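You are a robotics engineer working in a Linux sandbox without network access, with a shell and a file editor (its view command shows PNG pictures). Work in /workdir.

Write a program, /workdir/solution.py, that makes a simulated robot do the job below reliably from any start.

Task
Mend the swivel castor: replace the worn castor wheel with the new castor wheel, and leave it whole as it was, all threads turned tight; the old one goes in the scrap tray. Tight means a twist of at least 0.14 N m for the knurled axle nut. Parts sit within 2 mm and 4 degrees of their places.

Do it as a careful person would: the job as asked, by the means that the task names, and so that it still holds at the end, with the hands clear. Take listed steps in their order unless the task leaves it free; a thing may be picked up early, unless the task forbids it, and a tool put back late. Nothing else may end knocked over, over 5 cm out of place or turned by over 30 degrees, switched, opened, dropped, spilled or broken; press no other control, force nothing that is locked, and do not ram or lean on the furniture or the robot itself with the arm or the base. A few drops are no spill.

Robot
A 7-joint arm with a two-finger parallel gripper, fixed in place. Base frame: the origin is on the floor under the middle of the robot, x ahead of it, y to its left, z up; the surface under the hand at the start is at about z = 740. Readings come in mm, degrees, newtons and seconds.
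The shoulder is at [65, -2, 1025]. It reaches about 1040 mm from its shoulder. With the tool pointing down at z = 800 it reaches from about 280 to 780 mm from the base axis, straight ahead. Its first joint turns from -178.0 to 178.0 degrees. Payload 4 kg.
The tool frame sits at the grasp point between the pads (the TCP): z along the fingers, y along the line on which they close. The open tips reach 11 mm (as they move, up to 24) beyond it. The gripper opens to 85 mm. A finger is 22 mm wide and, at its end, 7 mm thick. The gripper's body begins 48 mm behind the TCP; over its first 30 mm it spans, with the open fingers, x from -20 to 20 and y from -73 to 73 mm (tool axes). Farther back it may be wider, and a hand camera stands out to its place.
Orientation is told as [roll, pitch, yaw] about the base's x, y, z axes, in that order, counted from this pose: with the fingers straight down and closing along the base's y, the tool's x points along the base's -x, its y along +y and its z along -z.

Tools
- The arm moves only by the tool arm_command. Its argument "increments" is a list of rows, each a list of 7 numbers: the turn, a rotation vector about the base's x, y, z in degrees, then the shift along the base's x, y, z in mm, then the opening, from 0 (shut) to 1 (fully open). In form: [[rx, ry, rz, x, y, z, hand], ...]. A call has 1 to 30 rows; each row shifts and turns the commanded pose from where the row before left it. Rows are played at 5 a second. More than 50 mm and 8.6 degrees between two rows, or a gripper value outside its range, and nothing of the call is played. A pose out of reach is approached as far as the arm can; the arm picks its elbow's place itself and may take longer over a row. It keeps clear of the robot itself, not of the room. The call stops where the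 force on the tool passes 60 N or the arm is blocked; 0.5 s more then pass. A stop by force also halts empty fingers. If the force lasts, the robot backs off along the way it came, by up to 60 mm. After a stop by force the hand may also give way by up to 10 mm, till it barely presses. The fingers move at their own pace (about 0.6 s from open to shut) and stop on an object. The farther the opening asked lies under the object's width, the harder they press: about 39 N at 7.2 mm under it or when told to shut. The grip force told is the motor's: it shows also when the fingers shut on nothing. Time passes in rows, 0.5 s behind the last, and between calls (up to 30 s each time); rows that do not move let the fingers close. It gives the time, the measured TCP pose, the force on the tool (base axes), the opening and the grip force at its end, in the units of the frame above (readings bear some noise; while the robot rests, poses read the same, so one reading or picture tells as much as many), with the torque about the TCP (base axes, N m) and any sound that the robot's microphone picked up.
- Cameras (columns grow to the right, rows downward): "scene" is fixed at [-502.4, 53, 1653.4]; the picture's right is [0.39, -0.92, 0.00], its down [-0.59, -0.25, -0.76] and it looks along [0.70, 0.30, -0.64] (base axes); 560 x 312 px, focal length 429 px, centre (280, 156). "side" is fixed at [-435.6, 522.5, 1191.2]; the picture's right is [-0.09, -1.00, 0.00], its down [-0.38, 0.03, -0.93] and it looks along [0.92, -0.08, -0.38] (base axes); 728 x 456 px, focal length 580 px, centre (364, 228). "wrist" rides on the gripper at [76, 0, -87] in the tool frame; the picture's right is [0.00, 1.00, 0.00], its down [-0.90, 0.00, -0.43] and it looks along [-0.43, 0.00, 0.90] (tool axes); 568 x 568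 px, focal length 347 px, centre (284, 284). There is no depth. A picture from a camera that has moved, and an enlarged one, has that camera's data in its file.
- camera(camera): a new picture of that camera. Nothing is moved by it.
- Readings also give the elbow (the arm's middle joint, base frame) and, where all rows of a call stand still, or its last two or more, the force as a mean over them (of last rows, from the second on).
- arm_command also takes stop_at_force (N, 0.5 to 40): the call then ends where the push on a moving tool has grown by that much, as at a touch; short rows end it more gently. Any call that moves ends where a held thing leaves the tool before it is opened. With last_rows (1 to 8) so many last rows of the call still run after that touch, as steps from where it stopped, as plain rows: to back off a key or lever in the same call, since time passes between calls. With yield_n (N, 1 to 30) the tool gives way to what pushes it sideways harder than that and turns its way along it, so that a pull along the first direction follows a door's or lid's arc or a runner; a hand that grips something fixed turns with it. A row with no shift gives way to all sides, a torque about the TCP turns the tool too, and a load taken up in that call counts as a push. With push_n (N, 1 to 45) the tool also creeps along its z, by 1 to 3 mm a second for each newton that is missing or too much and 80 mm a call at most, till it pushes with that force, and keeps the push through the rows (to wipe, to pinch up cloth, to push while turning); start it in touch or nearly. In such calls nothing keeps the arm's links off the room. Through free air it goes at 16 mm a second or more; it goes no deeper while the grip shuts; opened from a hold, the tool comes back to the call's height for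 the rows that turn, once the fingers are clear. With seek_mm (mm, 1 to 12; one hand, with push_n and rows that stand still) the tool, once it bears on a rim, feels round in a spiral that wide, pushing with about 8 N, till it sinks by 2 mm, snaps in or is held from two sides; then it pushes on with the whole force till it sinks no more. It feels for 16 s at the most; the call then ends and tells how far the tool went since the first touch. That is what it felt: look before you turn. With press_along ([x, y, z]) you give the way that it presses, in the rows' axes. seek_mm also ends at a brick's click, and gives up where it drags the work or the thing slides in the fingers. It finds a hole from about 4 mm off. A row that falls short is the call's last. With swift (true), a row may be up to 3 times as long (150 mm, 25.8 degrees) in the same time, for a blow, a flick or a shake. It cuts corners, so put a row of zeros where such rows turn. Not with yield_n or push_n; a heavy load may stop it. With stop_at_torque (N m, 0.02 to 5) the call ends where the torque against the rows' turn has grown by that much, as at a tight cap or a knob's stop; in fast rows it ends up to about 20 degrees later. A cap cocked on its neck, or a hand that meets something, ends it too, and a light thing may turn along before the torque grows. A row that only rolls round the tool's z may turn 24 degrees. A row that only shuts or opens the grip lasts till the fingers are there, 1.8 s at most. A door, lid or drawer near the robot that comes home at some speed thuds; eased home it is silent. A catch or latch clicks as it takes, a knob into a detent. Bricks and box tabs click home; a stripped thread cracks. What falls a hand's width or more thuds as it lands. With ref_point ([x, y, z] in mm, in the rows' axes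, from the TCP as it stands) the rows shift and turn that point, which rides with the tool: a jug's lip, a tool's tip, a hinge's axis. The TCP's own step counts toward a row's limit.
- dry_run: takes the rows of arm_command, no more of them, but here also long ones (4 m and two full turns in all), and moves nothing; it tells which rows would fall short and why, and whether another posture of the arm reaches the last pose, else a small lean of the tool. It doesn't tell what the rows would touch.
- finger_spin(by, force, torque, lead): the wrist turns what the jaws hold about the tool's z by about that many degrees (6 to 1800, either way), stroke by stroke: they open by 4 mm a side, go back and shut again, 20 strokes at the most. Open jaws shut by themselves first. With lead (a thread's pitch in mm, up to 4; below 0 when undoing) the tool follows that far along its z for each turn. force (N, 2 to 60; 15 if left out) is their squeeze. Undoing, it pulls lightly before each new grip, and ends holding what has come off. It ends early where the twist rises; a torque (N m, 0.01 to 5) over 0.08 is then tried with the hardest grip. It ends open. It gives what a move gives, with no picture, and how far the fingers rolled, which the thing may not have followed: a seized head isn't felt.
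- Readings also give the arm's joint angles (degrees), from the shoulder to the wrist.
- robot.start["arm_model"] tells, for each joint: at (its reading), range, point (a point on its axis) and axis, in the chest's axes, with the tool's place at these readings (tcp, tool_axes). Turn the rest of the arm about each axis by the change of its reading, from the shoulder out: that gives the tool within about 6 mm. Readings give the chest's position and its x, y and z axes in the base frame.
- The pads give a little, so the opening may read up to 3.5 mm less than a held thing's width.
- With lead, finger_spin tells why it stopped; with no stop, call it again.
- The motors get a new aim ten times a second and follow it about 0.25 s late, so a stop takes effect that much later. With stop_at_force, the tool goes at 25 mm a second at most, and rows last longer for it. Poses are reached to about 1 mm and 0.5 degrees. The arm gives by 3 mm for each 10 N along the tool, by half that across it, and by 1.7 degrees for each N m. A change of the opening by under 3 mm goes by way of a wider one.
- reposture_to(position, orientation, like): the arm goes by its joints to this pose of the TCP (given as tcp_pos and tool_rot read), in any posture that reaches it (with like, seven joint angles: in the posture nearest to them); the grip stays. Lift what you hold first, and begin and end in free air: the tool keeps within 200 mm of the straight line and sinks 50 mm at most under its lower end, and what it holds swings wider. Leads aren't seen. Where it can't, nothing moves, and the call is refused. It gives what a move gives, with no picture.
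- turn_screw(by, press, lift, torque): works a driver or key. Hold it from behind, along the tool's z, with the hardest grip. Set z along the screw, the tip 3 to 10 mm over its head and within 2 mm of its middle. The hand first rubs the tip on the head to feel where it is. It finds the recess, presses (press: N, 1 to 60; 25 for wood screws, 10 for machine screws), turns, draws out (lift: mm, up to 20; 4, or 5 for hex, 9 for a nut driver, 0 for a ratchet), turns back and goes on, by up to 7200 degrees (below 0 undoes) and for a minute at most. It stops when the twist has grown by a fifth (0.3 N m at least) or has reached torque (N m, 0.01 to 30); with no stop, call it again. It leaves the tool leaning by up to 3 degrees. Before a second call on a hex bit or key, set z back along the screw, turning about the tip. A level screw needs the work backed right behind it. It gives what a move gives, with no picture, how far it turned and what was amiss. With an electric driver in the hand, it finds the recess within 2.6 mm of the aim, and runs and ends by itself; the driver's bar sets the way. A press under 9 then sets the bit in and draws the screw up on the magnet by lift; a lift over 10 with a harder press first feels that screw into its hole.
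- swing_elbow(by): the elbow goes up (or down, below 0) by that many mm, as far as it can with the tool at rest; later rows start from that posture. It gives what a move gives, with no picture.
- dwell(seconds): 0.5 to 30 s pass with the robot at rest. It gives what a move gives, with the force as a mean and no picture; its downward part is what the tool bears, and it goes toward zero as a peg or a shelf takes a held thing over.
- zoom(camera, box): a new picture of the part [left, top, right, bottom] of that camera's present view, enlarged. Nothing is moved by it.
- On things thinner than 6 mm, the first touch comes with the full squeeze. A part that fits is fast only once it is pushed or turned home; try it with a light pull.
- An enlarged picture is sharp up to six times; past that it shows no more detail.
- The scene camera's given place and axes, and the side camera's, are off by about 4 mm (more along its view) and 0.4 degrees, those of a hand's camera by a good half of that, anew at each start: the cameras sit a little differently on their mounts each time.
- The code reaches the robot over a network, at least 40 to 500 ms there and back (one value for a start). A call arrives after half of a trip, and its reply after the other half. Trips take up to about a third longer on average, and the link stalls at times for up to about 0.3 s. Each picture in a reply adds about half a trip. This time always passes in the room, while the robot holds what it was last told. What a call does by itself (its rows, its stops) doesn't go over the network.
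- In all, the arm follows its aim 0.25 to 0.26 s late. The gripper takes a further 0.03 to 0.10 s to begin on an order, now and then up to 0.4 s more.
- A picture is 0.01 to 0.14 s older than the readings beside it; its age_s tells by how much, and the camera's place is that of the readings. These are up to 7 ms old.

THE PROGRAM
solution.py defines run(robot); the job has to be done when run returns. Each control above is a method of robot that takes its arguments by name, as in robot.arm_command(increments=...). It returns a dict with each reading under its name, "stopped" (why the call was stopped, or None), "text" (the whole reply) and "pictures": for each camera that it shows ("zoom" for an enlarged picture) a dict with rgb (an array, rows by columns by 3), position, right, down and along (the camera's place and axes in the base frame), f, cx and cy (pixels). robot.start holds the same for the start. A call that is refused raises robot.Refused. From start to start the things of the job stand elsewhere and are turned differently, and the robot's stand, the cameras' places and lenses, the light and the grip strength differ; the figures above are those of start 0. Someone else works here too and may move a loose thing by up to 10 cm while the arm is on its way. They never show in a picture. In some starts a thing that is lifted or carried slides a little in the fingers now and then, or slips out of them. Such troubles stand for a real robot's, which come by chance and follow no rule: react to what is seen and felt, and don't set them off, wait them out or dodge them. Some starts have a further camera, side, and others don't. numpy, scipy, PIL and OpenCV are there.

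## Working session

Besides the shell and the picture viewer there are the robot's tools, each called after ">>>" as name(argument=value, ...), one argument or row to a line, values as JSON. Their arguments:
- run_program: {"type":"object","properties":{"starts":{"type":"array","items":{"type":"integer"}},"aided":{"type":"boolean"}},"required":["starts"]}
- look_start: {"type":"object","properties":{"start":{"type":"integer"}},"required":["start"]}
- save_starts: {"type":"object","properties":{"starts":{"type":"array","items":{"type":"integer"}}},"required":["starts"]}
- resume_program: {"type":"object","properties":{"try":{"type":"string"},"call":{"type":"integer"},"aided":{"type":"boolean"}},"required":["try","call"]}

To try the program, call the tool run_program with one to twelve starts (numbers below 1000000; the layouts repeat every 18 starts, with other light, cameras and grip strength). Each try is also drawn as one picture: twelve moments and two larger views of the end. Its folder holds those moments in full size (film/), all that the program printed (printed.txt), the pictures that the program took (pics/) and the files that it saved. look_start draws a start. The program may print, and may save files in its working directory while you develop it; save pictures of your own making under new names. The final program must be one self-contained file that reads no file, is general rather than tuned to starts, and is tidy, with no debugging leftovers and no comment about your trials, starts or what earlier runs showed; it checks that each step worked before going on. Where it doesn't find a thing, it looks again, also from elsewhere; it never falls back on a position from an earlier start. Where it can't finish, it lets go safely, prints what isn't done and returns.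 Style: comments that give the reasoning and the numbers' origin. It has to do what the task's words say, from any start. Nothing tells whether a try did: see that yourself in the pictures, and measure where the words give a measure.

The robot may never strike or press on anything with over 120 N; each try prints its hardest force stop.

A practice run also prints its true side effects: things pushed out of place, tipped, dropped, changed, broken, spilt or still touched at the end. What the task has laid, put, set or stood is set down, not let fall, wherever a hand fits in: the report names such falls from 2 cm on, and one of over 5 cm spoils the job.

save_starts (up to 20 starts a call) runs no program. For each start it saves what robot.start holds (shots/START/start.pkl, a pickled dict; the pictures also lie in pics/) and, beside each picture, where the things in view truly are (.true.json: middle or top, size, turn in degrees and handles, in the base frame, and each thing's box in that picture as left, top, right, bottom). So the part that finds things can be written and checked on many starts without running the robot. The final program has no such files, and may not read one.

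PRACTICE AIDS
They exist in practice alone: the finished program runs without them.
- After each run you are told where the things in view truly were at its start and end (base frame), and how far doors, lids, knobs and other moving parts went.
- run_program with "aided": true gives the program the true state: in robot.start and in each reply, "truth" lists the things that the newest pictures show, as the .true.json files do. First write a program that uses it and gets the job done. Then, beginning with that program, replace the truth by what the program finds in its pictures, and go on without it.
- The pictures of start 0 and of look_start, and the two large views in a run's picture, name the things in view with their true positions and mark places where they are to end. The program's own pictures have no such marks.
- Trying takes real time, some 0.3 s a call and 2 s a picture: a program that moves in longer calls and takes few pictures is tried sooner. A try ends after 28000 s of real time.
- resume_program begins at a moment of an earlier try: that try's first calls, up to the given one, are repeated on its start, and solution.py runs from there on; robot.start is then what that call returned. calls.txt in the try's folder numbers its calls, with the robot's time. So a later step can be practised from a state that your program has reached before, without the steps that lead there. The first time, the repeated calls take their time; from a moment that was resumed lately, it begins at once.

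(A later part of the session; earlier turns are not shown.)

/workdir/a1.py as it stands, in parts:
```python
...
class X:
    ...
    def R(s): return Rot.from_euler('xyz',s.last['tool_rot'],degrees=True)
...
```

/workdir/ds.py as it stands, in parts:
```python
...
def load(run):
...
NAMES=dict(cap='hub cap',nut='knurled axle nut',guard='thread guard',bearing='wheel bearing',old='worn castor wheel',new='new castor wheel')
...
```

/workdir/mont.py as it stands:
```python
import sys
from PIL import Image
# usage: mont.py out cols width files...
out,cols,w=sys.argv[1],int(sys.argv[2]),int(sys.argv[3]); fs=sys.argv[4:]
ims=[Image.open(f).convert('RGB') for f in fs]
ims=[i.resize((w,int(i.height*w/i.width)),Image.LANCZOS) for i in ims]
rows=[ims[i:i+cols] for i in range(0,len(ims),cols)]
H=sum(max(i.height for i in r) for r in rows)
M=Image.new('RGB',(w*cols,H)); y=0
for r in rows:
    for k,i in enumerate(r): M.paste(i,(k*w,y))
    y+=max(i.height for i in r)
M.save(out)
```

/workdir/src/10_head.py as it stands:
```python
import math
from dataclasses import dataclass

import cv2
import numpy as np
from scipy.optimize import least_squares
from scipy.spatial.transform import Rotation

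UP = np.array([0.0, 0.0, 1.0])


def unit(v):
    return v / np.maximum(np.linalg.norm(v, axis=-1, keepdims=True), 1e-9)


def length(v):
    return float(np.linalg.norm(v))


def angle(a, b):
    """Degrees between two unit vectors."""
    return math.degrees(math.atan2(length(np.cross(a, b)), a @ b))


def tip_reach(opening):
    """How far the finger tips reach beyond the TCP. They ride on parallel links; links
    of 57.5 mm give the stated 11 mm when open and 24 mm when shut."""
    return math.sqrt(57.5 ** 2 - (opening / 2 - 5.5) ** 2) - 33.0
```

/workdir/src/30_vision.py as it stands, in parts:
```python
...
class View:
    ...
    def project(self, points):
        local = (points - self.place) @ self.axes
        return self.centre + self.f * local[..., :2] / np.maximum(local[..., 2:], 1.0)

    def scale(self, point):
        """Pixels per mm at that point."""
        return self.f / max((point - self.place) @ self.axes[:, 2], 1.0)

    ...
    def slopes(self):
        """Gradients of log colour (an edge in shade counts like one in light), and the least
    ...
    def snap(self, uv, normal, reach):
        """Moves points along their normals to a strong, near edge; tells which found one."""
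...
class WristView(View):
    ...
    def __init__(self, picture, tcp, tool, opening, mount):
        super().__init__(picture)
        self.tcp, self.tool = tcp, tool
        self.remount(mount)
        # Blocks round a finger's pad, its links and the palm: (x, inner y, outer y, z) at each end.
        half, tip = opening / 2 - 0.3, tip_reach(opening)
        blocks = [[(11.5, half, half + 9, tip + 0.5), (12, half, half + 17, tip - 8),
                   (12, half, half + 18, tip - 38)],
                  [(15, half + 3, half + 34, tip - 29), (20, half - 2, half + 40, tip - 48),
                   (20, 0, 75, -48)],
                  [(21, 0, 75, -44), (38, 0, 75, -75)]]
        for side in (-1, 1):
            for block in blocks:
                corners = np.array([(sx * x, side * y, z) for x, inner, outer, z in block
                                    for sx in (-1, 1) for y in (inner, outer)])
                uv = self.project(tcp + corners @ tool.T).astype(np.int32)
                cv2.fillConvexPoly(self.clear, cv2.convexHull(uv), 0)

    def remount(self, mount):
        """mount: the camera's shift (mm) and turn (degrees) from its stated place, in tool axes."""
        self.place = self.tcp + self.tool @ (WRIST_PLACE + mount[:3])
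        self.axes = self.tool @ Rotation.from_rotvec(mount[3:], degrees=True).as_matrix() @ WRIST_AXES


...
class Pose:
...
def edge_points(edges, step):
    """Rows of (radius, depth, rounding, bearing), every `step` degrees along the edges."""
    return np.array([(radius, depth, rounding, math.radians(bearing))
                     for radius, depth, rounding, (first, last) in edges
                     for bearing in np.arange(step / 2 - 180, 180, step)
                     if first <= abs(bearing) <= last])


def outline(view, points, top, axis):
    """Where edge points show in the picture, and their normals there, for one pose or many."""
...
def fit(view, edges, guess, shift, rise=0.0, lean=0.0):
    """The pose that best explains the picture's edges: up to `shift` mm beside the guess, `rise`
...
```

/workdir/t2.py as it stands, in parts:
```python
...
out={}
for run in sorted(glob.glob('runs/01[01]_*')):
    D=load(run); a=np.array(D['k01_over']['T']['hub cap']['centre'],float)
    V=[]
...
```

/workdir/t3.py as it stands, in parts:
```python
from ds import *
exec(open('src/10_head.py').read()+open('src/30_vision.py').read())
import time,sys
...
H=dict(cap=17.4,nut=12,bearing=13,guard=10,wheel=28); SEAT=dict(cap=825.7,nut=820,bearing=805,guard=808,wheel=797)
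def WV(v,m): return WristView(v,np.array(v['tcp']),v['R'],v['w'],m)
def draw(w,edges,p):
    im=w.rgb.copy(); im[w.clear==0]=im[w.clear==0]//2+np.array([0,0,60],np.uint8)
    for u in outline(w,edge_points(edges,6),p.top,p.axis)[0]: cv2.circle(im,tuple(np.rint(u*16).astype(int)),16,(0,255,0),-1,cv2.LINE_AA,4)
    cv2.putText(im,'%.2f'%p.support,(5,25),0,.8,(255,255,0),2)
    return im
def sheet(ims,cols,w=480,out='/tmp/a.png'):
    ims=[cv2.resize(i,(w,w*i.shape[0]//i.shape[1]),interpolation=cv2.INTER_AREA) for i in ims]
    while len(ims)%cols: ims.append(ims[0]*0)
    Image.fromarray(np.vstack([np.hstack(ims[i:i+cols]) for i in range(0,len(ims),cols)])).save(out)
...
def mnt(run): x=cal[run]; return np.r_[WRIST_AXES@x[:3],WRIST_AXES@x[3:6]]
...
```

View /tmp/a.png

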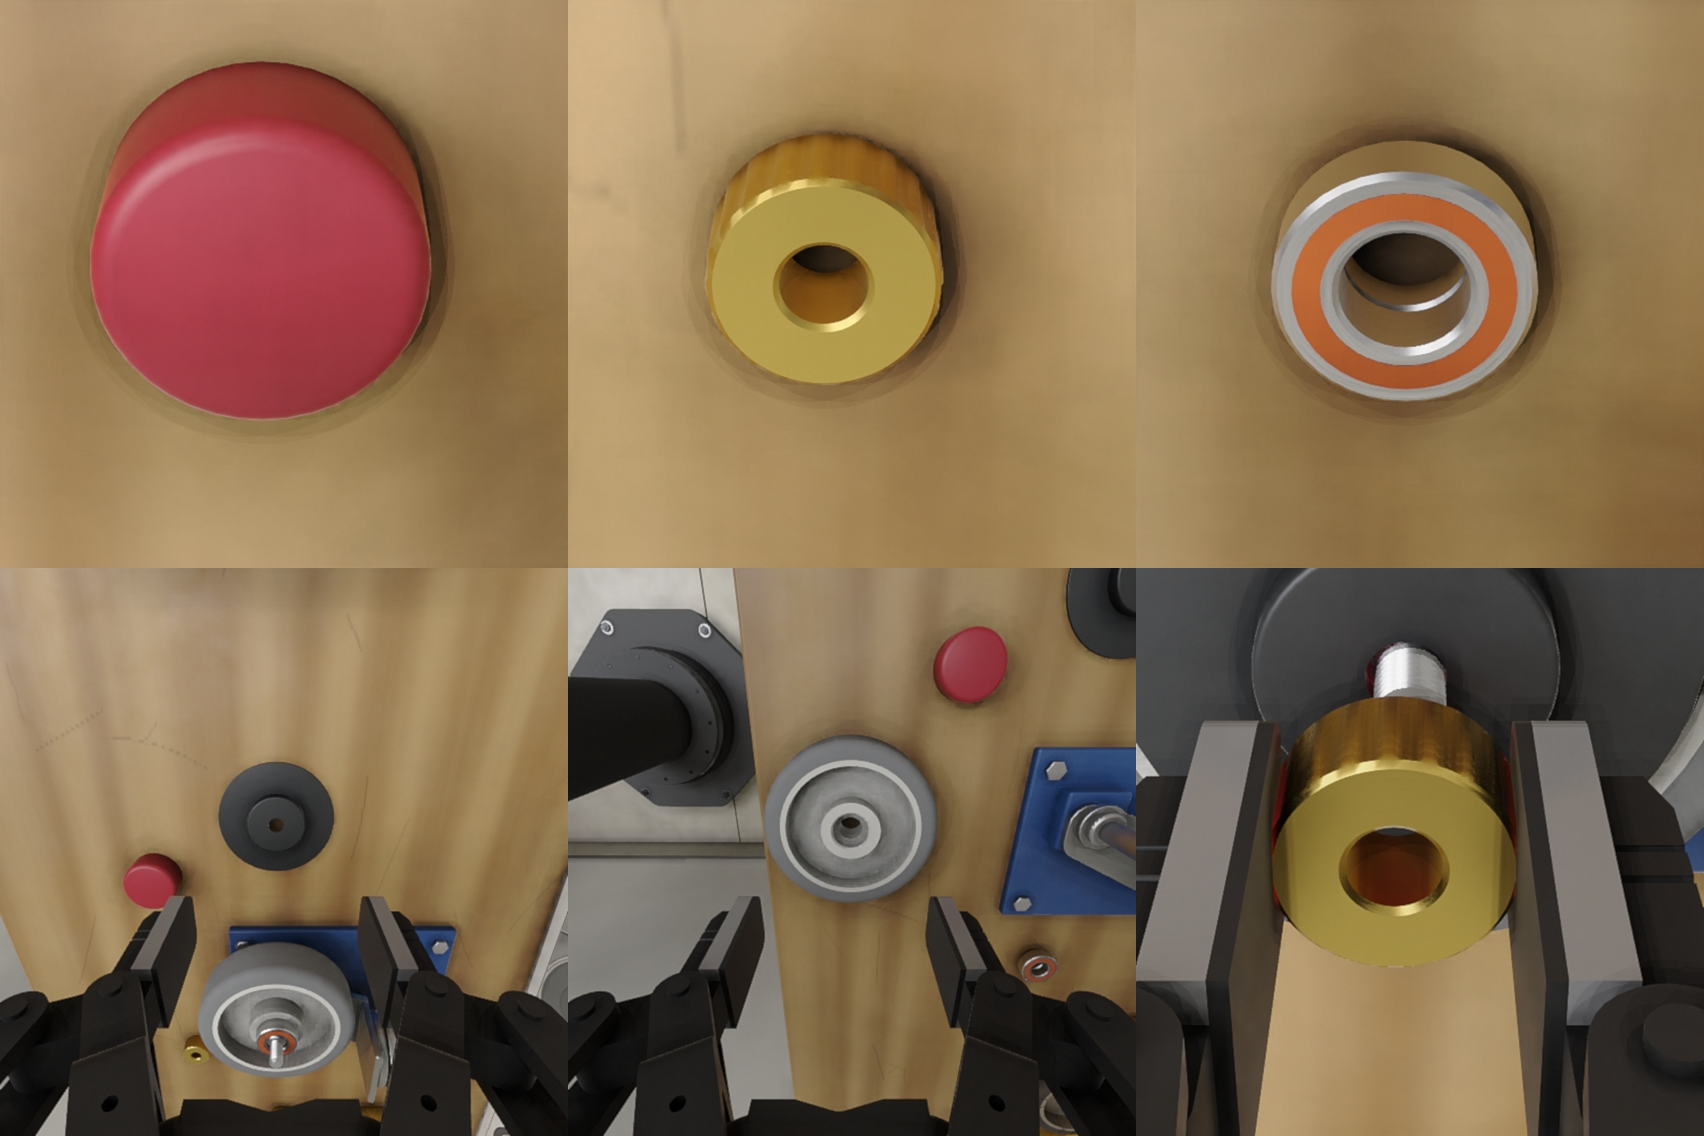

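```bash
cd /workdir && cat > t4.py <<'E'
from t3 import *
# radial edge profiles on the top plane, to list the real edges
run='runs/011_start7'; D=load(run)
for k,v in D.items():
    p=k.split('_')
    if len(p)==3 and p[1] in('near','done','far'):
        t=v['T'].get(NAMES[p[2]])
        print(k,v['tcp'],v['w'],t and {a:t[a] for a in t if a in('centre','size','foot_top_z','tilt')})
E
python t4.py; python mont.py /tmp/a.png 3 568 runs/011_start7/k30_near_new.png runs/011_start7/k40_near_guard.png runs/011_start7/k21_near_bearing.png runs/011_start7/k32_hand_new.png runs/011_start7/k42_hand_guard.png runs/011_start7/k57_hand_cap.png
```

```text
k08_far_cap [580.8, -1.0, 949.4] 60.0 {'centre': [580.0, 0.0, 817.0], 'size': [34.0, 34.0, 18.0], 'tilt': 0, 'foot_top_z': [808.0, 826.0]}
k09_near_cap [580.9, -1.1, 875.4] 60.2 {'centre': [580.0, 0.0, 817.0], 'size': [34.0, 34.0, 18.0], 'tilt': 0, 'foot_top_z': [808.0, 826.0]}
k12_far_nut [580.7, 1.3, 873.5] 59.6 {'centre': [580.0, 0.0, 814.0], 'size': [23.0, 23.0, 12.0], 'tilt': 0, 'foot_top_z': [808.0, 820.0]}
k13_near_nut [580.6, 0.2, 869.2] 59.6 {'centre': [580.0, 0.0, 814.0], 'size': [23.0, 23.0, 12.0], 'tilt': 0, 'foot_top_z': [808.0, 820.0]}
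k16_far_guard [579.5, -1.3, 863.2] 59.5 {'centre': [580.0, 0.0, 803.0], 'size': [72.0, 72.0, 10.0], 'tilt': 0, 'foot_top_z': [798.0, 808.0]}
k17_near_guard [579.2, 0.2, 857.7] 59.5 {'centre': [580.0, 0.0, 803.0], 'size': [72.0, 72.0, 10.0], 'tilt': 0, 'foot_top_z': [798.0, 808.0]}
k20_far_bearing [578.5, -1.4, 865.5] 59.4 {'centre': [580.0, 0.0, 798.0], 'size': [26.0, 26.0, 13.0], 'tilt': 0, 'foot_top_z': [792.0, 805.0]}
k21_near_bearing [579.1, -1.5, 854.4] 59.4 {'centre': [580.0, 0.0, 798.0], 'size': [26.0, 26.0, 13.0], 'tilt': 0, 'foot_top_z': [792.0, 805.0]}
k25_far_old [581.5, 1.0, 866.6] 59.6 {'centre': [580.0, 0.0, 783.0], 'size': [101.0, 101.0, 28.0], 'tilt': 0, 'foot_top_z': [769.0, 797.0]}
k26_near_old [580.9, 0.6, 849.1] 59.6 {'centre': [580.0, 0.0, 783.0], 'size': [101.0, 101.0, 28.0], 'tilt': 0, 'foot_top_z': [769.0, 797.0]}
k29_far_new [436.6, -4.0, 865.8] 60.1 {'centre': [438.0, -3.0, 754.0], 'size': [101.0, 101.0, 28.0], 'tilt': 0, 'foot_top_z': [740.0, 768.0]}
k30_near_new [438.5, -5.2, 817.6] 60.1 {'centre': [438.0, -3.0, 754.0], 'size': [101.0, 101.0, 28.0], 'tilt': 0, 'foot_top_z': [740.0, 768.0]}
k33_done_new [579.4, -1.7, 866.2] 44.8 {'centre': [580.0, 1.0, 783.0], 'size': [101.0, 101.0, 28.0], 'tilt': 0, 'foot_top_z': [769.0, 797.0]}
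k34_far_bearing [575.3, -120.0, 867.0] 60.8 {'centre': [580.0, -120.0, 747.0], 'size': [26.0, 26.0, 13.0], 'tilt': 0, 'foot_top_z': [740.0, 753.0]}
k35_near_bearing [581.3, -118.1, 798.4] 60.8 {'centre': [580.0, -120.0, 747.0], 'size': [26.0, 26.0, 13.0], 'tilt': 0, 'foot_top_z': [740.0, 753.0]}
k38_done_bearing [580.5, -0.0, 861.0] 41.6 {'centre': [580.0, 1.0, 798.0], 'size': [26.0, 26.0, 13.0], 'tilt': 0, 'foot_top_z': [792.0, 805.0]}
k39_far_guard [581.8, 120.5, 860.1] 59.9 {'centre': [580.0, 121.0, 745.0], 'size': [72.0, 72.0, 10.0], 'tilt': 0, 'foot_top_z': [740.0, 750.0]}
k40_near_guard [582.3, 121.9, 796.9] 59.9 {'centre': [580.0, 121.0, 745.0], 'size': [72.0, 72.0, 10.0], 'tilt': 0, 'foot_top_z': [740.0, 750.0]}
k43_done_guard [578.4, -2.9, 862.3] 50.1 {'centre': [580.0, 0.0, 803.0], 'size': [72.0, 72.0, 10.0], 'tilt': 0, 'foot_top_z': [798.0, 808.0]}
k44_far_nut [508.5, -89.1, 866.2] 59.8 {'centre': [510.0, -90.0, 746.0], 'size': [23.0, 23.0, 12.0], 'tilt': 0, 'foot_top_z': [740.0, 752.0]}
k45_near_nut [509.9, -91.2, 803.8] 59.8 {'centre': [510.0, -90.0, 746.0], 'size': [23.0, 23.0, 12.0], 'tilt': 0, 'foot_top_z': [740.0, 752.0]}
k53_done_nut [581.1, -0.2, 863.3] 40.6 {'centre': [580.0, 0.0, 814.0], 'size': [23.0, 23.0, 12.0], 'tilt': 0, 'foot_top_z': [808.0, 820.0]}
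k54_far_cap [499.4, 77.6, 864.1] 60.8 {'centre': [499.0, 81.0, 749.0], 'size': [34.0, 34.0, 18.0], 'tilt': 0, 'foot_top_z': [740.0, 757.0]}
k55_near_cap [501.2, 79.9, 807.3] 60.8 {'centre': [499.0, 81.0, 749.0], 'size': [34.0, 34.0, 18.0], 'tilt': 0, 'foot_top_z': [740.0, 757.0]}
k58_done_cap [581.6, -1.0, 882.2] 50.0 {'centre': [580.0, 0.0, 817.0], 'size': [34.0, 34.0, 18.0], 'tilt': 0, 'foot_top_z': [808.0, 826.0]}
```

View /tmp/a.png

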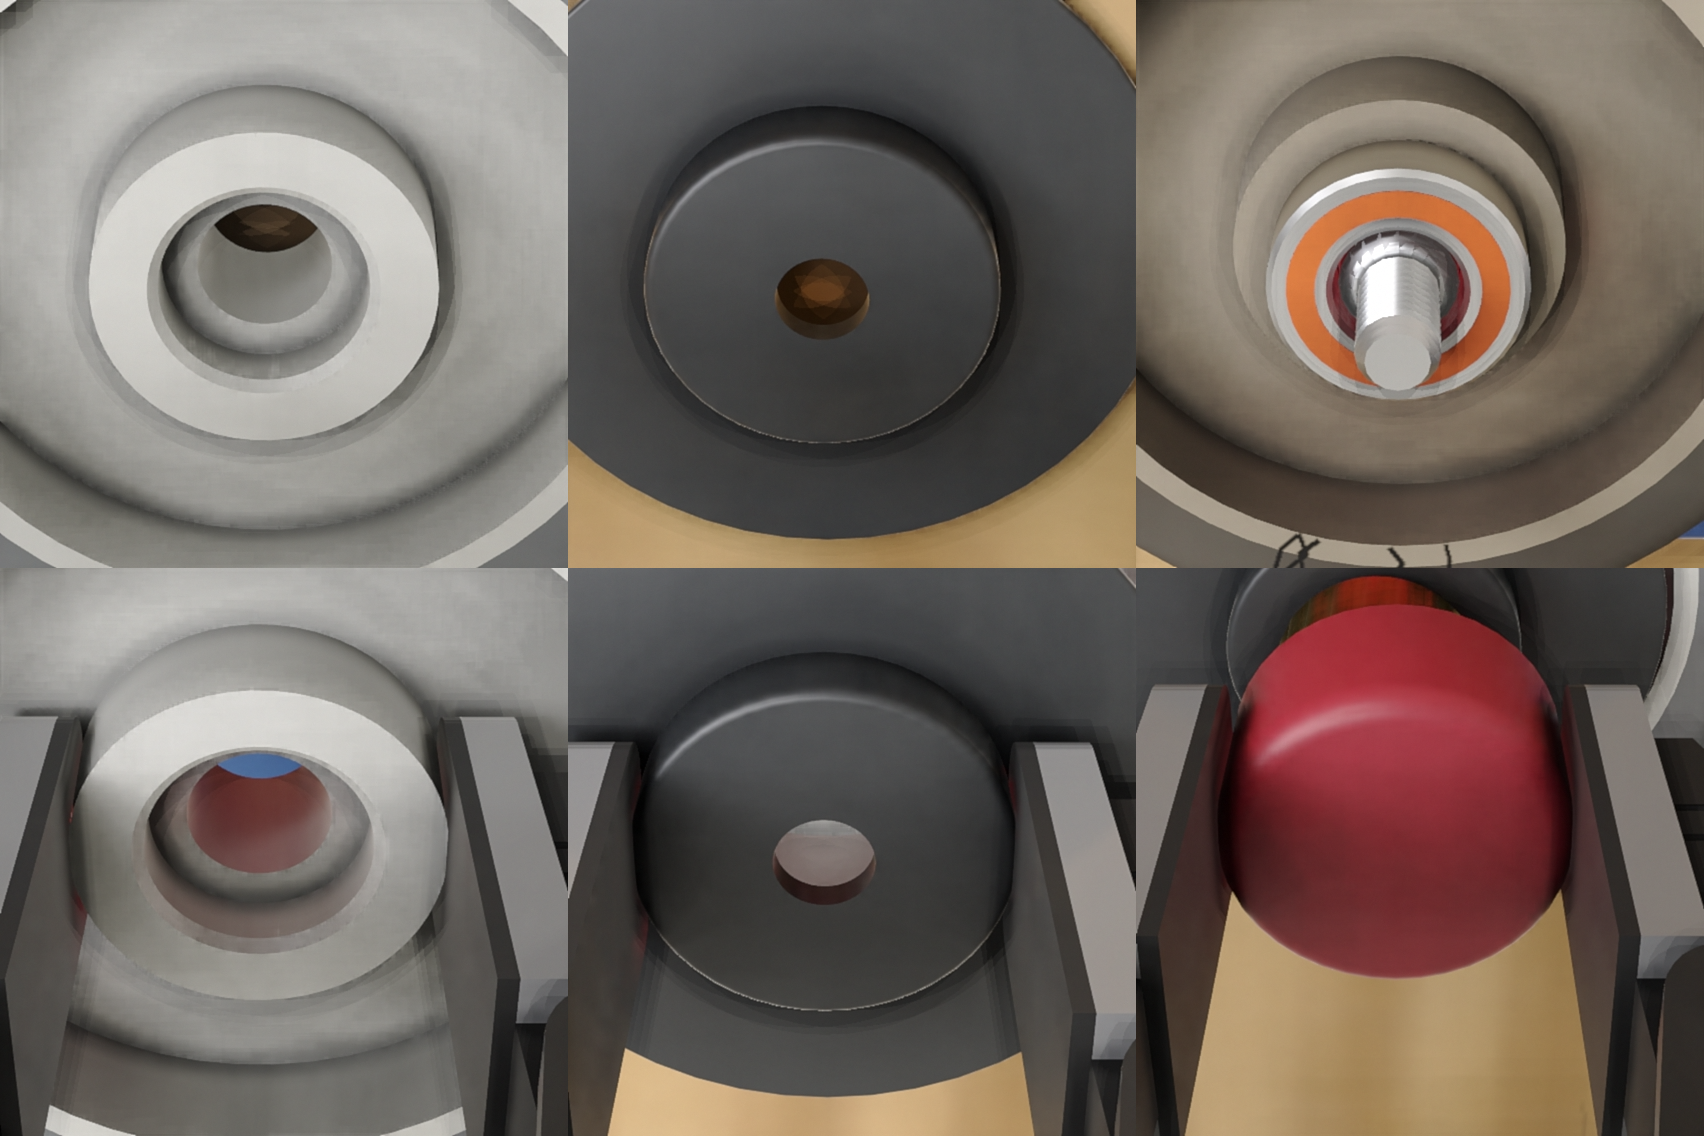

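```bash
cd /workdir && python - <<'E'
import re
s=open('src/30_vision.py').read()
a=s.index("        half, tip = opening / 2 - 0.3"); b=s.index("        for side in (-1, 1):")
s=s[:a]+'''        half, tip = opening / 2 - 0.3, tip_reach(opening)
        blocks = [[(11.5, half, half + 9, tip + 0.5), (11.5, half, half + 9, tip - 38)],
                  [(9, half + 7, half + 17, tip - 6), (9, half + 7, half + 18, tip - 38)],
                  [(14, half + 9, half + 32, tip - 32), (20, half + 4, half + 40, tip - 48),
                   (20, 22, 75, -48)],
                  [(21, 0, 75, -46), (38, 0, 75, -78)]]
'''+s[b:]
open('src/30_vision.py','w').write(s)
E
cat > t5.py <<'E'
from t3 import *
from scipy.sparse import lil_matrix
G=dict(cap=[[17,2.5,2.5,F],[17,17.4,0,N]],
 nut=[[10.5,0,0,(0,110)],[11,.5,.5,(120,180)],[5.1,0,0,A],[4.5,.6,0,(60,180)],[11.3,11.2,0,N]],
 bearing=[[12.4,0,0,(0,110)],[13,.6,0,A],[11.2,0,0,A],[8.4,0,0,A],[6.5,.5,0,A],[13,7.7,0,N]],
 guard=[[4.6,0,0,A],[17.5,1,1,F],[17.5,8.5,0,N],[36,9.8,0,N],[36,8.5,0,F]],
 wheel=[[17.3,0,0,A],[11.3,0,0,A],[10.3,1,0,A],[17.3,11.2,0,N],[38.5,0,0,A],[42,0,0,A],[50.5,6,6,F],[50.5,22,6,N]])
runs=sorted(glob.glob('runs/01[01]_*')); obs=[]; inst={}; M={r:np.r_[mnt(r)] for r in runs}
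for r in runs:
    D=load(r); seen=set()
    for k,v in D.items():
        p=k.split('_'); i=int(p[0][1:])
        if p[1] in('cal',): n='cap'
        elif len(p)==3 and p[1] in('near','far','done'): n=p[2]
        else: continue
        t=v['T'].get(NAMES[n]); g='wheel' if n in('old','new') else n
        if t is None or t['tilt']>0 or n=='old' or (p[1]=='far' and g not in('wheel','guard')): continue
        on=t['foot_top_z'][0]>750
        if on and p[1]=='done' and n=='cap': continue
        key=(r,n,tuple(t['centre']),p[1]=='done')
        if on and p[1]!='done': key=(r,'axle')
        w=WV(v,M[r])
        if key not in inst:
            q=fit(w,G[g],Pose(np.r_[t['centre'][:2],SEAT[g] if on else 740+H[g]],UP),5); inst[key]=q.top[:2] if key[1]!='axle' else np.array(t['centre'][:2],float)
        w.slopes(); w._gaps=None
        obs.append((r,k,g,on,key,w))
keys=list(inst); gs=list(G)
def pack(): return np.concatenate([M[r] for r in runs]+[inst[k] for k in keys]+[np.array([e[:3] for e in G[g]],float).ravel() for g in gs]+[[SEAT[g] for g in gs],[H[g] for g in gs]])
def unpack(x):
    i=0
    for r in runs: M[r]=x[i:i+6]; i+=6
    for k in keys: inst[k]=x[i:i+2]; i+=2
    for g in gs:
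        for e in G[g]: e[0],e[1]=x[i:i+2]; e[2]=x[i+2] if e[2] else 0; i+=3
    for g in gs: SEAT[g]=x[i]; i+=1
    for g in gs: H[g]=x[i]; i+=1
x=pack(); x0=x.copy(); x0[:6*len(runs)]=0
sig=np.concatenate([[2.5]*3+[.25]*3]*len(runs)+[[5,5]]*len(keys)+[[1,1,.3]*len(G[g]) for g in gs]+[[.3]*5,[.1]*5])
def uvs():
    P={g:edge_points(G[g],6) for g in gs}
    for r,k,g,on,key,w in obs:
        w.remount(M[r]); yield outline(w,P[g],np.r_[inst[key],SEAT[g] if on else 740+H[g]],UP)
for reach in (1,.7,.5,.35,.25):
    unpack(x); T=[]
    for o,(uv,n) in zip(obs,uvs()):
        sc=o[5].scale(np.r_[inst[o[4]],SEAT[o[2]] if o[3] else 750]); T.append((*o[5].snap(uv,n,max(2,reach*sc)),n))
    def res(x):
        unpack(x); return np.concatenate([((uv-q)*n).sum(1)[ok] for (uv,_),(q,ok,n) in zip(uvs(),T)])
    for it in range(2):
        r0=res(x); J=np.array([(res(x+1e-3*e)-r0)/1e-3 for e in np.eye(len(x))]).T
        d=np.zeros(len(x))
        for j in range(8):
            W=1/(1+((r0+J@d)/(2*reach))**2)/10
            d=-np.linalg.solve(J.T@(J*W[:,None])+np.diag(sig**-2.),J.T@(W*r0)+(x-x0)/sig**2)
        x=x+d
    print(reach,np.median(np.abs(res(x))),flush=True)
unpack(x)
for g in gs: print(g,[(*[round(float(a),2) for a in e[:3]],e[3]) for e in G[g]],round(SEAT[g],2),round(H[g],2))
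for r in runs: print(r,M[r],inst[(r,'axle')],load(r)['k01_over']['T']['hub cap']['centre'])
pickle.dump((G,M,SEAT,H),open('model.pkl','wb'))
E
time timeout 570 python t5.py
```

```text
1 0.6326962687481698
0.7 0.4803462859217991
0.5 0.42005686596004216
0.35 0.37863747942970144
0.25 0.3466187007514018
cap [(16.9, 3.46, 2.47, (100, 180)), (16.98, 17.47, 0.0, (0, 65))] 825.76 17.38
nut [(10.86, 0.17, 0.0, (0, 110)), (10.82, 0.13, 0.52, (120, 180)), (4.88, -0.04, 0.0, (0, 180)), (4.33, 0.78, 0.0, (60, 180)), (11.49, 11.37, 0.0, (0, 65))] 820.09 11.99
bearing [(12.32, -0.04, 0.0, (0, 110)), (12.88, 0.74, 0.0, (0, 180)), (10.89, -0.03, 0.0, (0, 180)), (8.16, -0.03, 0.0, (0, 180)), (6.42, 0.62, 0.0, (0, 180)), (12.86, 7.51, 0.0, (0, 65))] 804.92 13.01
guard [(4.53, 0.41, 0.0, (0, 180)), (17.4, 1.25, 0.99, (100, 180)), (17.39, 7.81, 0.0, (0, 65)), (35.77, 9.83, 0.0, (0, 65)), (35.62, 8.34, 0.0, (100, 180))] 807.87 10.02
wheel [(16.88, 0.06, 0.0, (0, 180)), (11.29, 0.05, 0.0, (0, 180)), (10.29, 1.06, 0.0, (0, 180)), (17.38, 10.95, 0.0, (0, 65)), (39.81, 0.21, 0.0, (0, 180)), (39.89, 0.34, 0.0, (0, 180)), (50.03, 6.03, 6.0, (100, 180)), (49.97, 21.94, 6.0, (0, 65))] 797.19 27.97
runs/010_start14 [ 2.19  0.49 -3.68  0.11  0.06 -0.02] [630.1  -49.86] [630.0, -50.0, 817.0]
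runs/010_start2 [-0.29 -2.49 -2.07  0.2   0.02  0.02] [530.26   0.2 ] [530.0, 0.0, 817.0]
runs/011_start0 [-2.25 -0.81 -2.04 -0.14  0.03 -0.  ] [299.86 479.99] [300.0, 480.0, 817.0]
runs/011_start1 [ 1.59 -1.07  1.57 -0.12 -0.31  0.02] [680.04 -49.66] [680.0, -50.0, 817.0]
runs/011_start14 [ 2.81  0.06 -3.06 -0.04 -0.17  0.04] [630.05 -49.9 ] [630.0, -50.0, 817.0]
runs/011_start5 [-2.87  0.47  0.81  0.04  0.07 -0.02] [580.18  -0.13] [580.0, 0.0, 817.0]
runs/011_start7 [-0.08  1.93  2.97 -0.24 -0.2  -0.07] [580.07   0.2 ] [580.0, 0.0, 817.0]
runs/011_start8 [ 1.01 -2.06 -3.61 -0.06  0.09  0.04] [410.04 480.99] [410.0, 481.0, 817.0]
real	1m7.628s
user	1m9.105s
sys	0m1.461s
```

```bash
cd /workdir && cat > t6.py <<'E'
from t3 import *
_,M,SEAT,H=pickle.load(open('model.pkl','rb'))
G=dict(cap=[(16.9,3.45,2.5,F),(17,17.45,0,N)],
 nut=[(10.8,0.1,0,(0,110)),(10.85,.15,.5,(120,180)),(4.9,0,0,A),(4.3,.8,0,(60,180)),(11.5,11.4,0,N)],
 bearing=[(12.3,0,0,(0,110)),(12.9,.75,0,A),(10.9,0,0,A),(8.15,0,0,A),(6.4,.6,0,A),(12.9,7.5,0,N)],
 guard=[(4.5,.4,0,A),(17.4,1.25,1,F),(17.4,7.8,0,N),(35.8,9.8,0,N),(35.6,8.3,0,F)],
 wheel=[(16.9,0,0,A),(11.3,0,0,A),(10.3,1,0,A),(17.4,11,0,N),(39.8,0.2,0,A),(43,0.2,0,A),(50,6,6,F),(50,22,6,N)])
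if __name__=='__main__':
  ims=[]
  for run,ks in [('runs/011_start7',['k29_far_new','k25_far_old','k32_hand_new']),('runs/011_start14',['k29_far_new','k25_far_old','k39_far_guard'])]:
    D=load(run)
    for k in ks:
        v=D[k]; n=k.split('_')[2]; g='wheel' if n in('old','new') else n
        w=WV(v,M[run]); t=v['T'][NAMES[n]]; top=np.r_[t['centre'][:2],t['foot_top_z'][1]]
        p=fit(w,G[g],Pose(top,UP),5) if 'hand' not in k else fit(w,G[g],Pose(top,UP),5,5,10); print(k,p.top-top,p.support); im=draw(w,G[g],p)
        if 'far' in k and g=='wheel': u=w.project(top).astype(int); im=im[u[1]-125:u[1]+105,u[0]-115:u[0]+115]; im=cv2.resize(im,(568,568),interpolation=cv2.INTER_CUBIC)
        ims.append(im)
  sheet(ims,3,568)
E
python t6.py
```

```text
k29_far_new [-0.01  0.54  0.  ] 0.6678700361010831
k25_far_old [ 0.02 -0.24  0.  ] 0.6039783001808319
k32_hand_new [-0.4   0.42 -0.99] 0.8920863309352518
k29_far_new [ 0.23 -0.68  0.  ] 0.6155234657039711
k25_far_old [ 0.31 -0.05  0.  ] 0.6152450090744102
k39_far_guard [-0.01  0.29  0.  ] 0.7564102564102564
```

View /tmp/a.png

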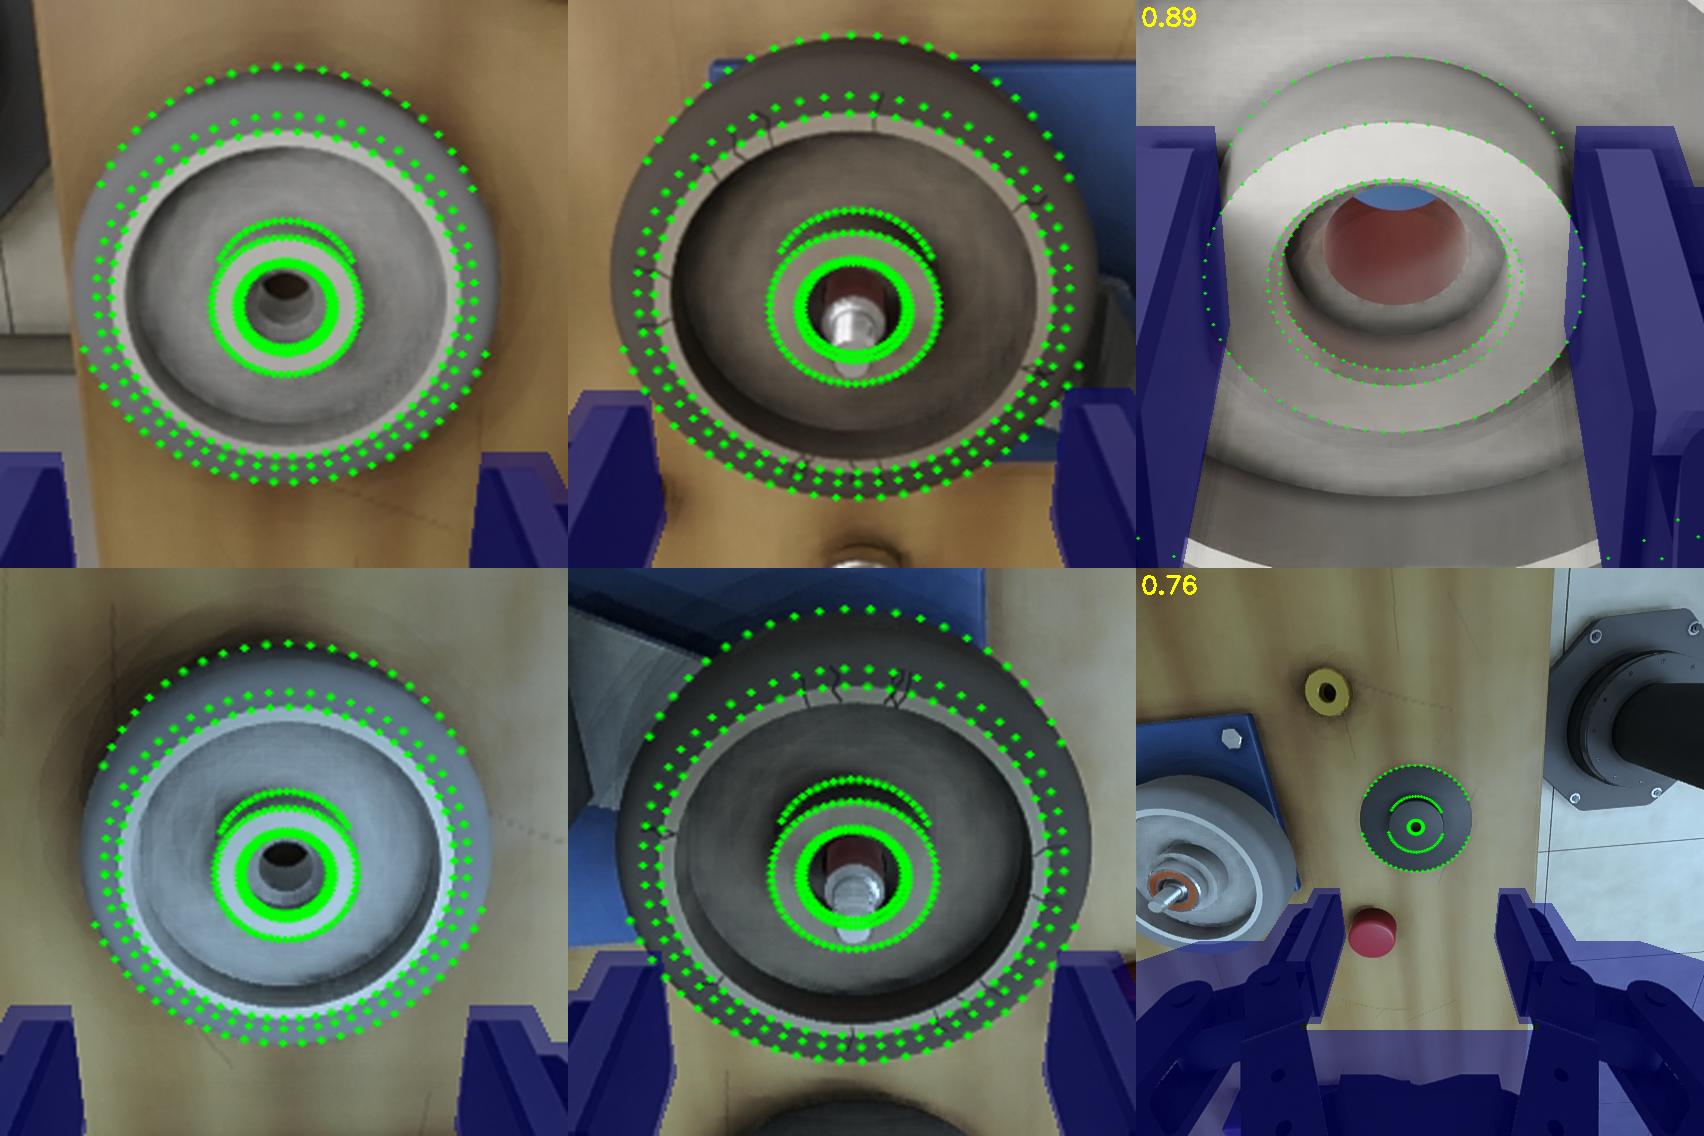

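```bash
cd /workdir && sed -i 's/(43,0.2,0,A)/(36.8,0.2,0,A)/; s/(50,6,6,F),(50,22,6,N)/(49.7,6.5,6,F),(49.7,21.5,6,N)/' t6.py && python - <<'E'
s=open('src/30_vision.py').read()
a=s.index("        half, tip = opening / 2 - 0.3"); b=s.index("        for side in (-1, 1):")
s=s[:a]+'''        half, tip = opening / 2, tip_reach(opening)
        blocks = [[(11.3, half, half + 8.5, tip - 0.5), (11.3, half, half + 8.5, tip - 38)],
                  [(9, half + 7, half + 16, tip - 7), (9, half + 7, half + 17, tip - 38)],
                  [(14, half + 9, half + 26, tip - 34), (20, half + 4, half + 42, tip - 55),
                   (20, 22, 75, -52)],
                  [(21, 0, 75, -50), (38, 0, 75, -78)]]
'''+s[b:]
open('src/30_vision.py','w').write(s)
E
cat > t7.py <<'E'
from t6 import *
from collections import defaultdict
S=defaultdict(list); X=defaultdict(list)
for run in M:
    D=load(run); prev=None
    for k,v in D.items():
        p=k.split('_')
        if len(p)!=3: continue
        n=p[2]; g='wheel' if n in('old','new') else n
        t=v['T'].get(NAMES[n]); first=prev!=p[1]; prev=p[1]
        if not t or t['tilt']>0 or not first: continue
        on=t['foot_top_z'][0]>750
        top=np.r_[t['centre'][:2],SEAT[g] if on else 740+H[g]]
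        if abs(top[2]-t['foot_top_z'][1])>.7: continue
        w=WV(v,M[run]); a=fit(w,G[g],Pose(top+[2,-3,0],UP),8); b=fit(w,G[g],Pose(top+[1,1,2],unit(UP+[.05,.05,0])),5,6,12)
        S[n,p[1],on].append([a.support,b.support,length(a.top-top),length((b.top-a.top)[:2]),b.top[2]-top[2],b.tilt])
        if run[-1] in '75' and p[1]!='hand':
          for o in G:
            if o!=g: X[o,n,on].append(fit(w,G[o],Pose(top,UP),10).support)
for k,a in sorted(S.items()):
    a=np.array(a); print(k,len(a),'sup %.2f %.2f  5dof %.2f | xy err %.2f | 5dof dxy %.2f dz %.2f..%.2f tilt %.1f'%(a[:,0].min(),a[:,0].mean(),a[:,1].min(),a[:,2].max(),a[:,3].max(),a[:,4].min(),a[:,4].max(),a[:,5].max()))
print({k:round(float(max(a)),2) for k,a in X.items() if max(a)>.3})
E
time python t7.py
```

```text
('bearing', 'done', True) 5 sup 0.82 0.83  5dof 0.83 | xy err 0.63 | 5dof dxy 0.27 dz -0.53..0.05 tilt 0.8
('bearing', 'far', False) 5 sup 0.62 0.76  5dof 0.39 | xy err 2.58 | 5dof dxy 20.84 dz -1.86..54.72 tilt 18.1
('bearing', 'far', True) 7 sup 0.39 0.54  5dof 0.47 | xy err 1.26 | 5dof dxy 3.23 dz -7.07..1.72 tilt 16.3
('bearing', 'hand', False) 4 sup 0.95 0.96  5dof 0.95 | xy err 0.69 | 5dof dxy 0.11 dz -0.17..0.10 tilt 0.3
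('bearing', 'hand', True) 7 sup 0.60 0.79  5dof 0.81 | xy err 0.81 | 5dof dxy 0.81 dz -1.42..0.09 tilt 0.5
('bearing', 'near', False) 5 sup 0.94 0.96  5dof 0.94 | xy err 0.76 | 5dof dxy 0.09 dz -0.02..0.17 tilt 0.3
('bearing', 'near', True) 7 sup 0.78 0.83  5dof 0.80 | xy err 0.32 | 5dof dxy 0.45 dz -1.06..0.46 tilt 0.5
('cap', 'done', True) 4 sup 0.92 0.97  5dof 1.00 | xy err 0.64 | 5dof dxy 0.50 dz -0.01..0.67 tilt 1.5
('cap', 'far', False) 5 sup 0.82 0.95  5dof 0.85 | xy err 0.92 | 5dof dxy 2.47 dz -3.10..4.81 tilt 12.4
('cap', 'far', True) 8 sup 0.92 0.98  5dof 0.97 | xy err 0.86 | 5dof dxy 2.22 dz -0.67..4.10 tilt 5.0
('cap', 'hand', False) 4 sup 0.62 0.71  5dof 0.96 | xy err 0.62 | 5dof dxy 0.55 dz -0.75..-0.58 tilt 1.0
('cap', 'hand', True) 8 sup 0.72 0.88  5dof 0.93 | xy err 0.76 | 5dof dxy 1.72 dz -1.54..-0.23 tilt 2.4
('cap', 'near', False) 5 sup 0.69 0.77  5dof 0.93 | xy err 0.61 | 5dof dxy 4.30 dz -2.55..1.52 tilt 15.1
('cap', 'near', True) 8 sup 0.93 0.97  5dof 0.99 | xy err 1.08 | 5dof dxy 0.56 dz -0.74..0.81 tilt 1.7
('guard', 'done', True) 5 sup 0.66 0.74  5dof 0.55 | xy err 0.76 | 5dof dxy 1.51 dz -3.26..6.12 tilt 8.3
('guard', 'far', False) 5 sup 0.74 0.87  5dof 0.70 | xy err 0.53 | 5dof dxy 0.36 dz -1.13..0.10 tilt 1.0
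('guard', 'far', True) 8 sup 0.00 0.46  5dof 0.00 | xy err 7.37 | 5dof dxy 3.51 dz -5.17..3.31 tilt 11.7
('guard', 'hand', False) 5 sup 0.79 0.89  5dof 0.85 | xy err 0.50 | 5dof dxy 1.36 dz -1.88..-0.13 tilt 0.5
('guard', 'hand', True) 2 sup 0.54 0.63  5dof 0.76 | xy err 0.82 | 5dof dxy 1.39 dz -1.49..-0.66 tilt 0.6
('guard', 'near', False) 5 sup 0.90 0.94  5dof 0.89 | xy err 1.07 | 5dof dxy 0.24 dz -0.14..0.36 tilt 0.2
('guard', 'near', True) 8 sup 0.00 0.64  5dof 0.00 | xy err 5.57 | 5dof dxy 3.44 dz -2.39..3.80 tilt 8.9
('new', 'done', True) 5 sup 0.83 0.87  5dof 0.85 | xy err 0.69 | 5dof dxy 0.23 dz -0.49..0.05 tilt 0.3
('new', 'far', False) 6 sup 0.75 0.78  5dof 0.77 | xy err 1.06 | 5dof dxy 0.17 dz -0.61..0.36 tilt 0.9
('new', 'hand', False) 5 sup 0.76 0.82  5dof 0.81 | xy err 1.09 | 5dof dxy 0.52 dz -0.71..-0.28 tilt 0.4
('new', 'near', False) 6 sup 0.18 0.78  5dof 0.33 | xy err 10.47 | 5dof dxy 6.54 dz -5.33..0.61 tilt 15.1
('nut', 'done', True) 5 sup 0.80 0.87  5dof 0.79 | xy err 0.87 | 5dof dxy 0.48 dz 0.15..0.80 tilt 0.8
('nut', 'far', False) 5 sup 0.69 0.79  5dof 0.67 | xy err 1.29 | 5dof dxy 0.47 dz -0.57..1.05 tilt 2.4
('nut', 'far', True) 8 sup 0.56 0.64  5dof 0.68 | xy err 1.13 | 5dof dxy 2.55 dz 2.10..4.65 tilt 6.1
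('nut', 'hand', False) 5 sup 0.91 0.93  5dof 0.93 | xy err 0.90 | 5dof dxy 0.31 dz -0.49..-0.07 tilt 0.7
('nut', 'near', False) 5 sup 0.89 0.93  5dof 0.87 | xy err 0.67 | 5dof dxy 0.27 dz -0.17..0.50 tilt 0.8
('nut', 'near', True) 8 sup 0.75 0.86  5dof 0.79 | xy err 0.60 | 5dof dxy 0.62 dz -0.32..1.05 tilt 0.9
('old', 'far', True) 7 sup 0.73 0.76  5dof 0.73 | xy err 1.04 | 5dof dxy 0.39 dz -1.14..-0.30 tilt 0.7
('old', 'hand', True) 7 sup 0.50 0.69  5dof 0.74 | xy err 1.34 | 5dof dxy 0.88 dz -1.69..-0.44 tilt 0.4
('old', 'near', True) 7 sup 0.62 0.84  5dof 0.88 | xy err 0.84 | 5dof dxy 0.51 dz -1.23..0.14 tilt 0.3
{('guard', 'cap', True): 0.4, ('cap', 'nut', True): 0.53, ('guard', 'nut', True): 0.52, ('wheel', 'nut', True): 0.38, ('cap', 'guard', True): 0.69, ('wheel', 'guard', True): 0.35, ('cap', 'bearing', True): 0.62, ('nut', 'bearing', True): 0.54, ('guard', 'bearing', True): 0.49, ('wheel', 'bearing', True): 0.32, ('cap', 'old', True): 0.93, ('nut', 'old', True): 0.33, ('guard', 'old', True): 0.38, ('cap', 'new', False): 0.89, ('nut', 'new', False): 0.42, ('bearing', 'new', False): 0.33, ('guard', 'new', False): 0.5, ('cap', 'new', True): 0.78, ('guard', 'new', True): 0.37, ('cap', 'bearing', False): 0.32, ('nut', 'bearing', False): 0.49, ('guard', 'bearing', False): 0.33, ('cap', 'guard', False): 0.65, ('nut', 'guard', False): 0.35, ('cap', 'nut', False): 0.31, ('guard', 'nut', False): 0.38}
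real	1m28.600s
user	1m28.140s
sys	0m1.017s
```

>>> save_starts(
  starts=[1000,1001,1002,1003,1004,1005,1006,1007,1008,1009,1010,1011,1012,1013,1014,1015,1016,1017],
)

```text
shots/1000: start.pkl, pics/000_scene.true.json, pics/000_wrist.true.json, pics/000_side.true.json
shots/1001: start.pkl, pics/000_scene.true.json, pics/000_wrist.true.json, pics/000_side.true.json
shots/1002: start.pkl, pics/000_scene.true.json, pics/000_wrist.true.json, pics/000_side.true.json
shots/1003: start.pkl, pics/000_scene.true.json, pics/000_wrist.true.json, pics/000_side.true.json
shots/1004: start.pkl, pics/000_scene.true.json, pics/000_wrist.true.json, pics/000_side.true.json
shots/1005: start.pkl, pics/000_scene.true.json, pics/000_wrist.true.json, pics/000_side.true.json
shots/1006: start.pkl, pics/000_scene.true.json, pics/000_wrist.true.json, pics/000_side.true.json
shots/1007: start.pkl, pics/000_scene.true.json, pics/000_wrist.true.json, pics/000_side.true.json
shots/1008: start.pkl, pics/000_scene.true.json, pics/000_wrist.true.json, pics/000_side.true.json
shots/1009: start.pkl, pics/000_scene.true.json, pics/000_wrist.true.json, pics/000_side.true.json
shots/1010: start.pkl, pics/000_scene.true.json, pics/000_wrist.true.json, pics/000_side.true.json
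shots/1011: start.pkl, pics/000_scene.true.json, pics/000_wrist.true.json, pics/000_side.true.json
shots/1012: start.pkl, pics/000_scene.true.json, pics/000_wrist.true.json, pics/000_side.true.json
shots/1013: start.pkl, pics/000_scene.true.json, pics/000_wrist.true.json, pics/000_side.true.json
shots/1014: start.pkl, pics/000_scene.true.json, pics/000_wrist.true.json, pics/000_side.true.json
shots/1015: start.pkl, pics/000_scene.true.json, pics/000_wrist.true.json, pics/000_side.true.json
shots/1016: start.pkl, pics/000_scene.true.json, pics/000_wrist.true.json, pics/000_side.true.json
shots/1017: start.pkl, pics/000_scene.true.json, pics/000_wrist.true.json, pics/000_side.true.json
```

```bash
cd /workdir && cat > t8.py <<'E'
from t6 import *
ims=[]
for run in M:
    D=load(run); m=json.load(open(run+'/meta.json')); o=[]; a=[]
    for k,v in D.items():
        if 'R' in v:
            Ax=np.array([m[k]['right'],m[k]['down'],m[k]['along']]).T; R=Ax@WRIST_AXES.T
            o.append(m[k]['position']-R@WRIST_PLACE-v['tcp']); a.append(Rotation.from_matrix(v['R'].T@R).as_rotvec(degrees=True))
    o=np.array(o); a=np.array(a); print(run[-7:],np.median(o,0),np.abs(o-np.median(o,0)).max(0),o.std(0),a.mean(0),a.std(0))
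    for k,v in D.items():
        p=k.split('_')
        if k[4:] in('near_guard','near_cap'):
            g=p[2]; t=v['T'][NAMES[g]]; on=t['foot_top_z'][0]>750
            top=np.r_[t['centre'][:2],SEAT[g] if on else 740+H[g]]; w=WV(v,M[run]); a=fit(w,G[g],Pose(top+[2,-3,0],UP),8)
            if a.support<.72 or length(a.top-top)>.8: print('   ',k,a.top-top,a.support); ims.append(draw(w,G[g],a))
print(m[k]['position'],m[k]['right'])
sheet(ims[:8],4,450)
E
python t8.py
```

```text
start14 [-0.66 -0.96 -0.04] [0.56 0.59 0.35] [0.25 0.21 0.17] [ 0.04 -0.04 -0.04] [0.07 0.08 0.05]
    k17_near_guard [-4.28 -3.56  0.  ] 0.0
_start2 [-0.33  1.02  0.1 ] [0.73 1.19 0.56] [0.26 0.28 0.21] [-0.   -0.1   0.05] [0.04 0.06 0.04]
_start0 [ 0.34  1.3  -0.03] [0.43 0.7  0.68] [0.18 0.26 0.25] [-0.03  0.   -0.07] [0.07 0.09 0.03]
    k17_near_guard [-0.49  0.14  0.  ] 0.5520833333333334
_start1 [0.51 0.99 0.04] [0.71 0.97 1.16] [0.28 0.32 0.32] [ 0.06 -0.12 -0.06] [0.07 0.06 0.04]
    k09_near_cap [0.67 0.85 0.  ] 0.9583333333333334
    k55_near_cap [0.46 0.18 0.  ] 0.6944444444444444
start14 [-0.69 -1.   -0.08] [0.6  0.81 0.41] [0.2  0.21 0.18] [ 0.05 -0.01 -0.04] [0.04 0.07 0.03]
_start5 [ 0.94 -0.91 -0.11] [1.   0.69 0.59] [0.32 0.26 0.28] [ 0.03  0.   -0.04] [0.07 0.08 0.04]
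    k09_near_cap [0.79 0.28 0.  ] 0.9305555555555556
    k17_near_guard [-0.12 -0.05  0.  ] 0.7046632124352331
_start7 [-0.94 -0.16  0.08] [1.28 0.88 0.62] [0.28 0.3  0.25] [-0.05 -0.07  0.02] [0.07 0.1  0.04]
    k40_near_guard [-0.69 -0.82  0.  ] 0.9593908629441624
_start8 [1.04 0.17 0.04] [0.54 0.45 0.57] [0.17 0.23 0.23] [ 0.02 -0.03 -0.06] [0.04 0.05 0.03]
[-52.0, 592.5, 1615.1] [-0.3058, -0.9521, 0.0]
```

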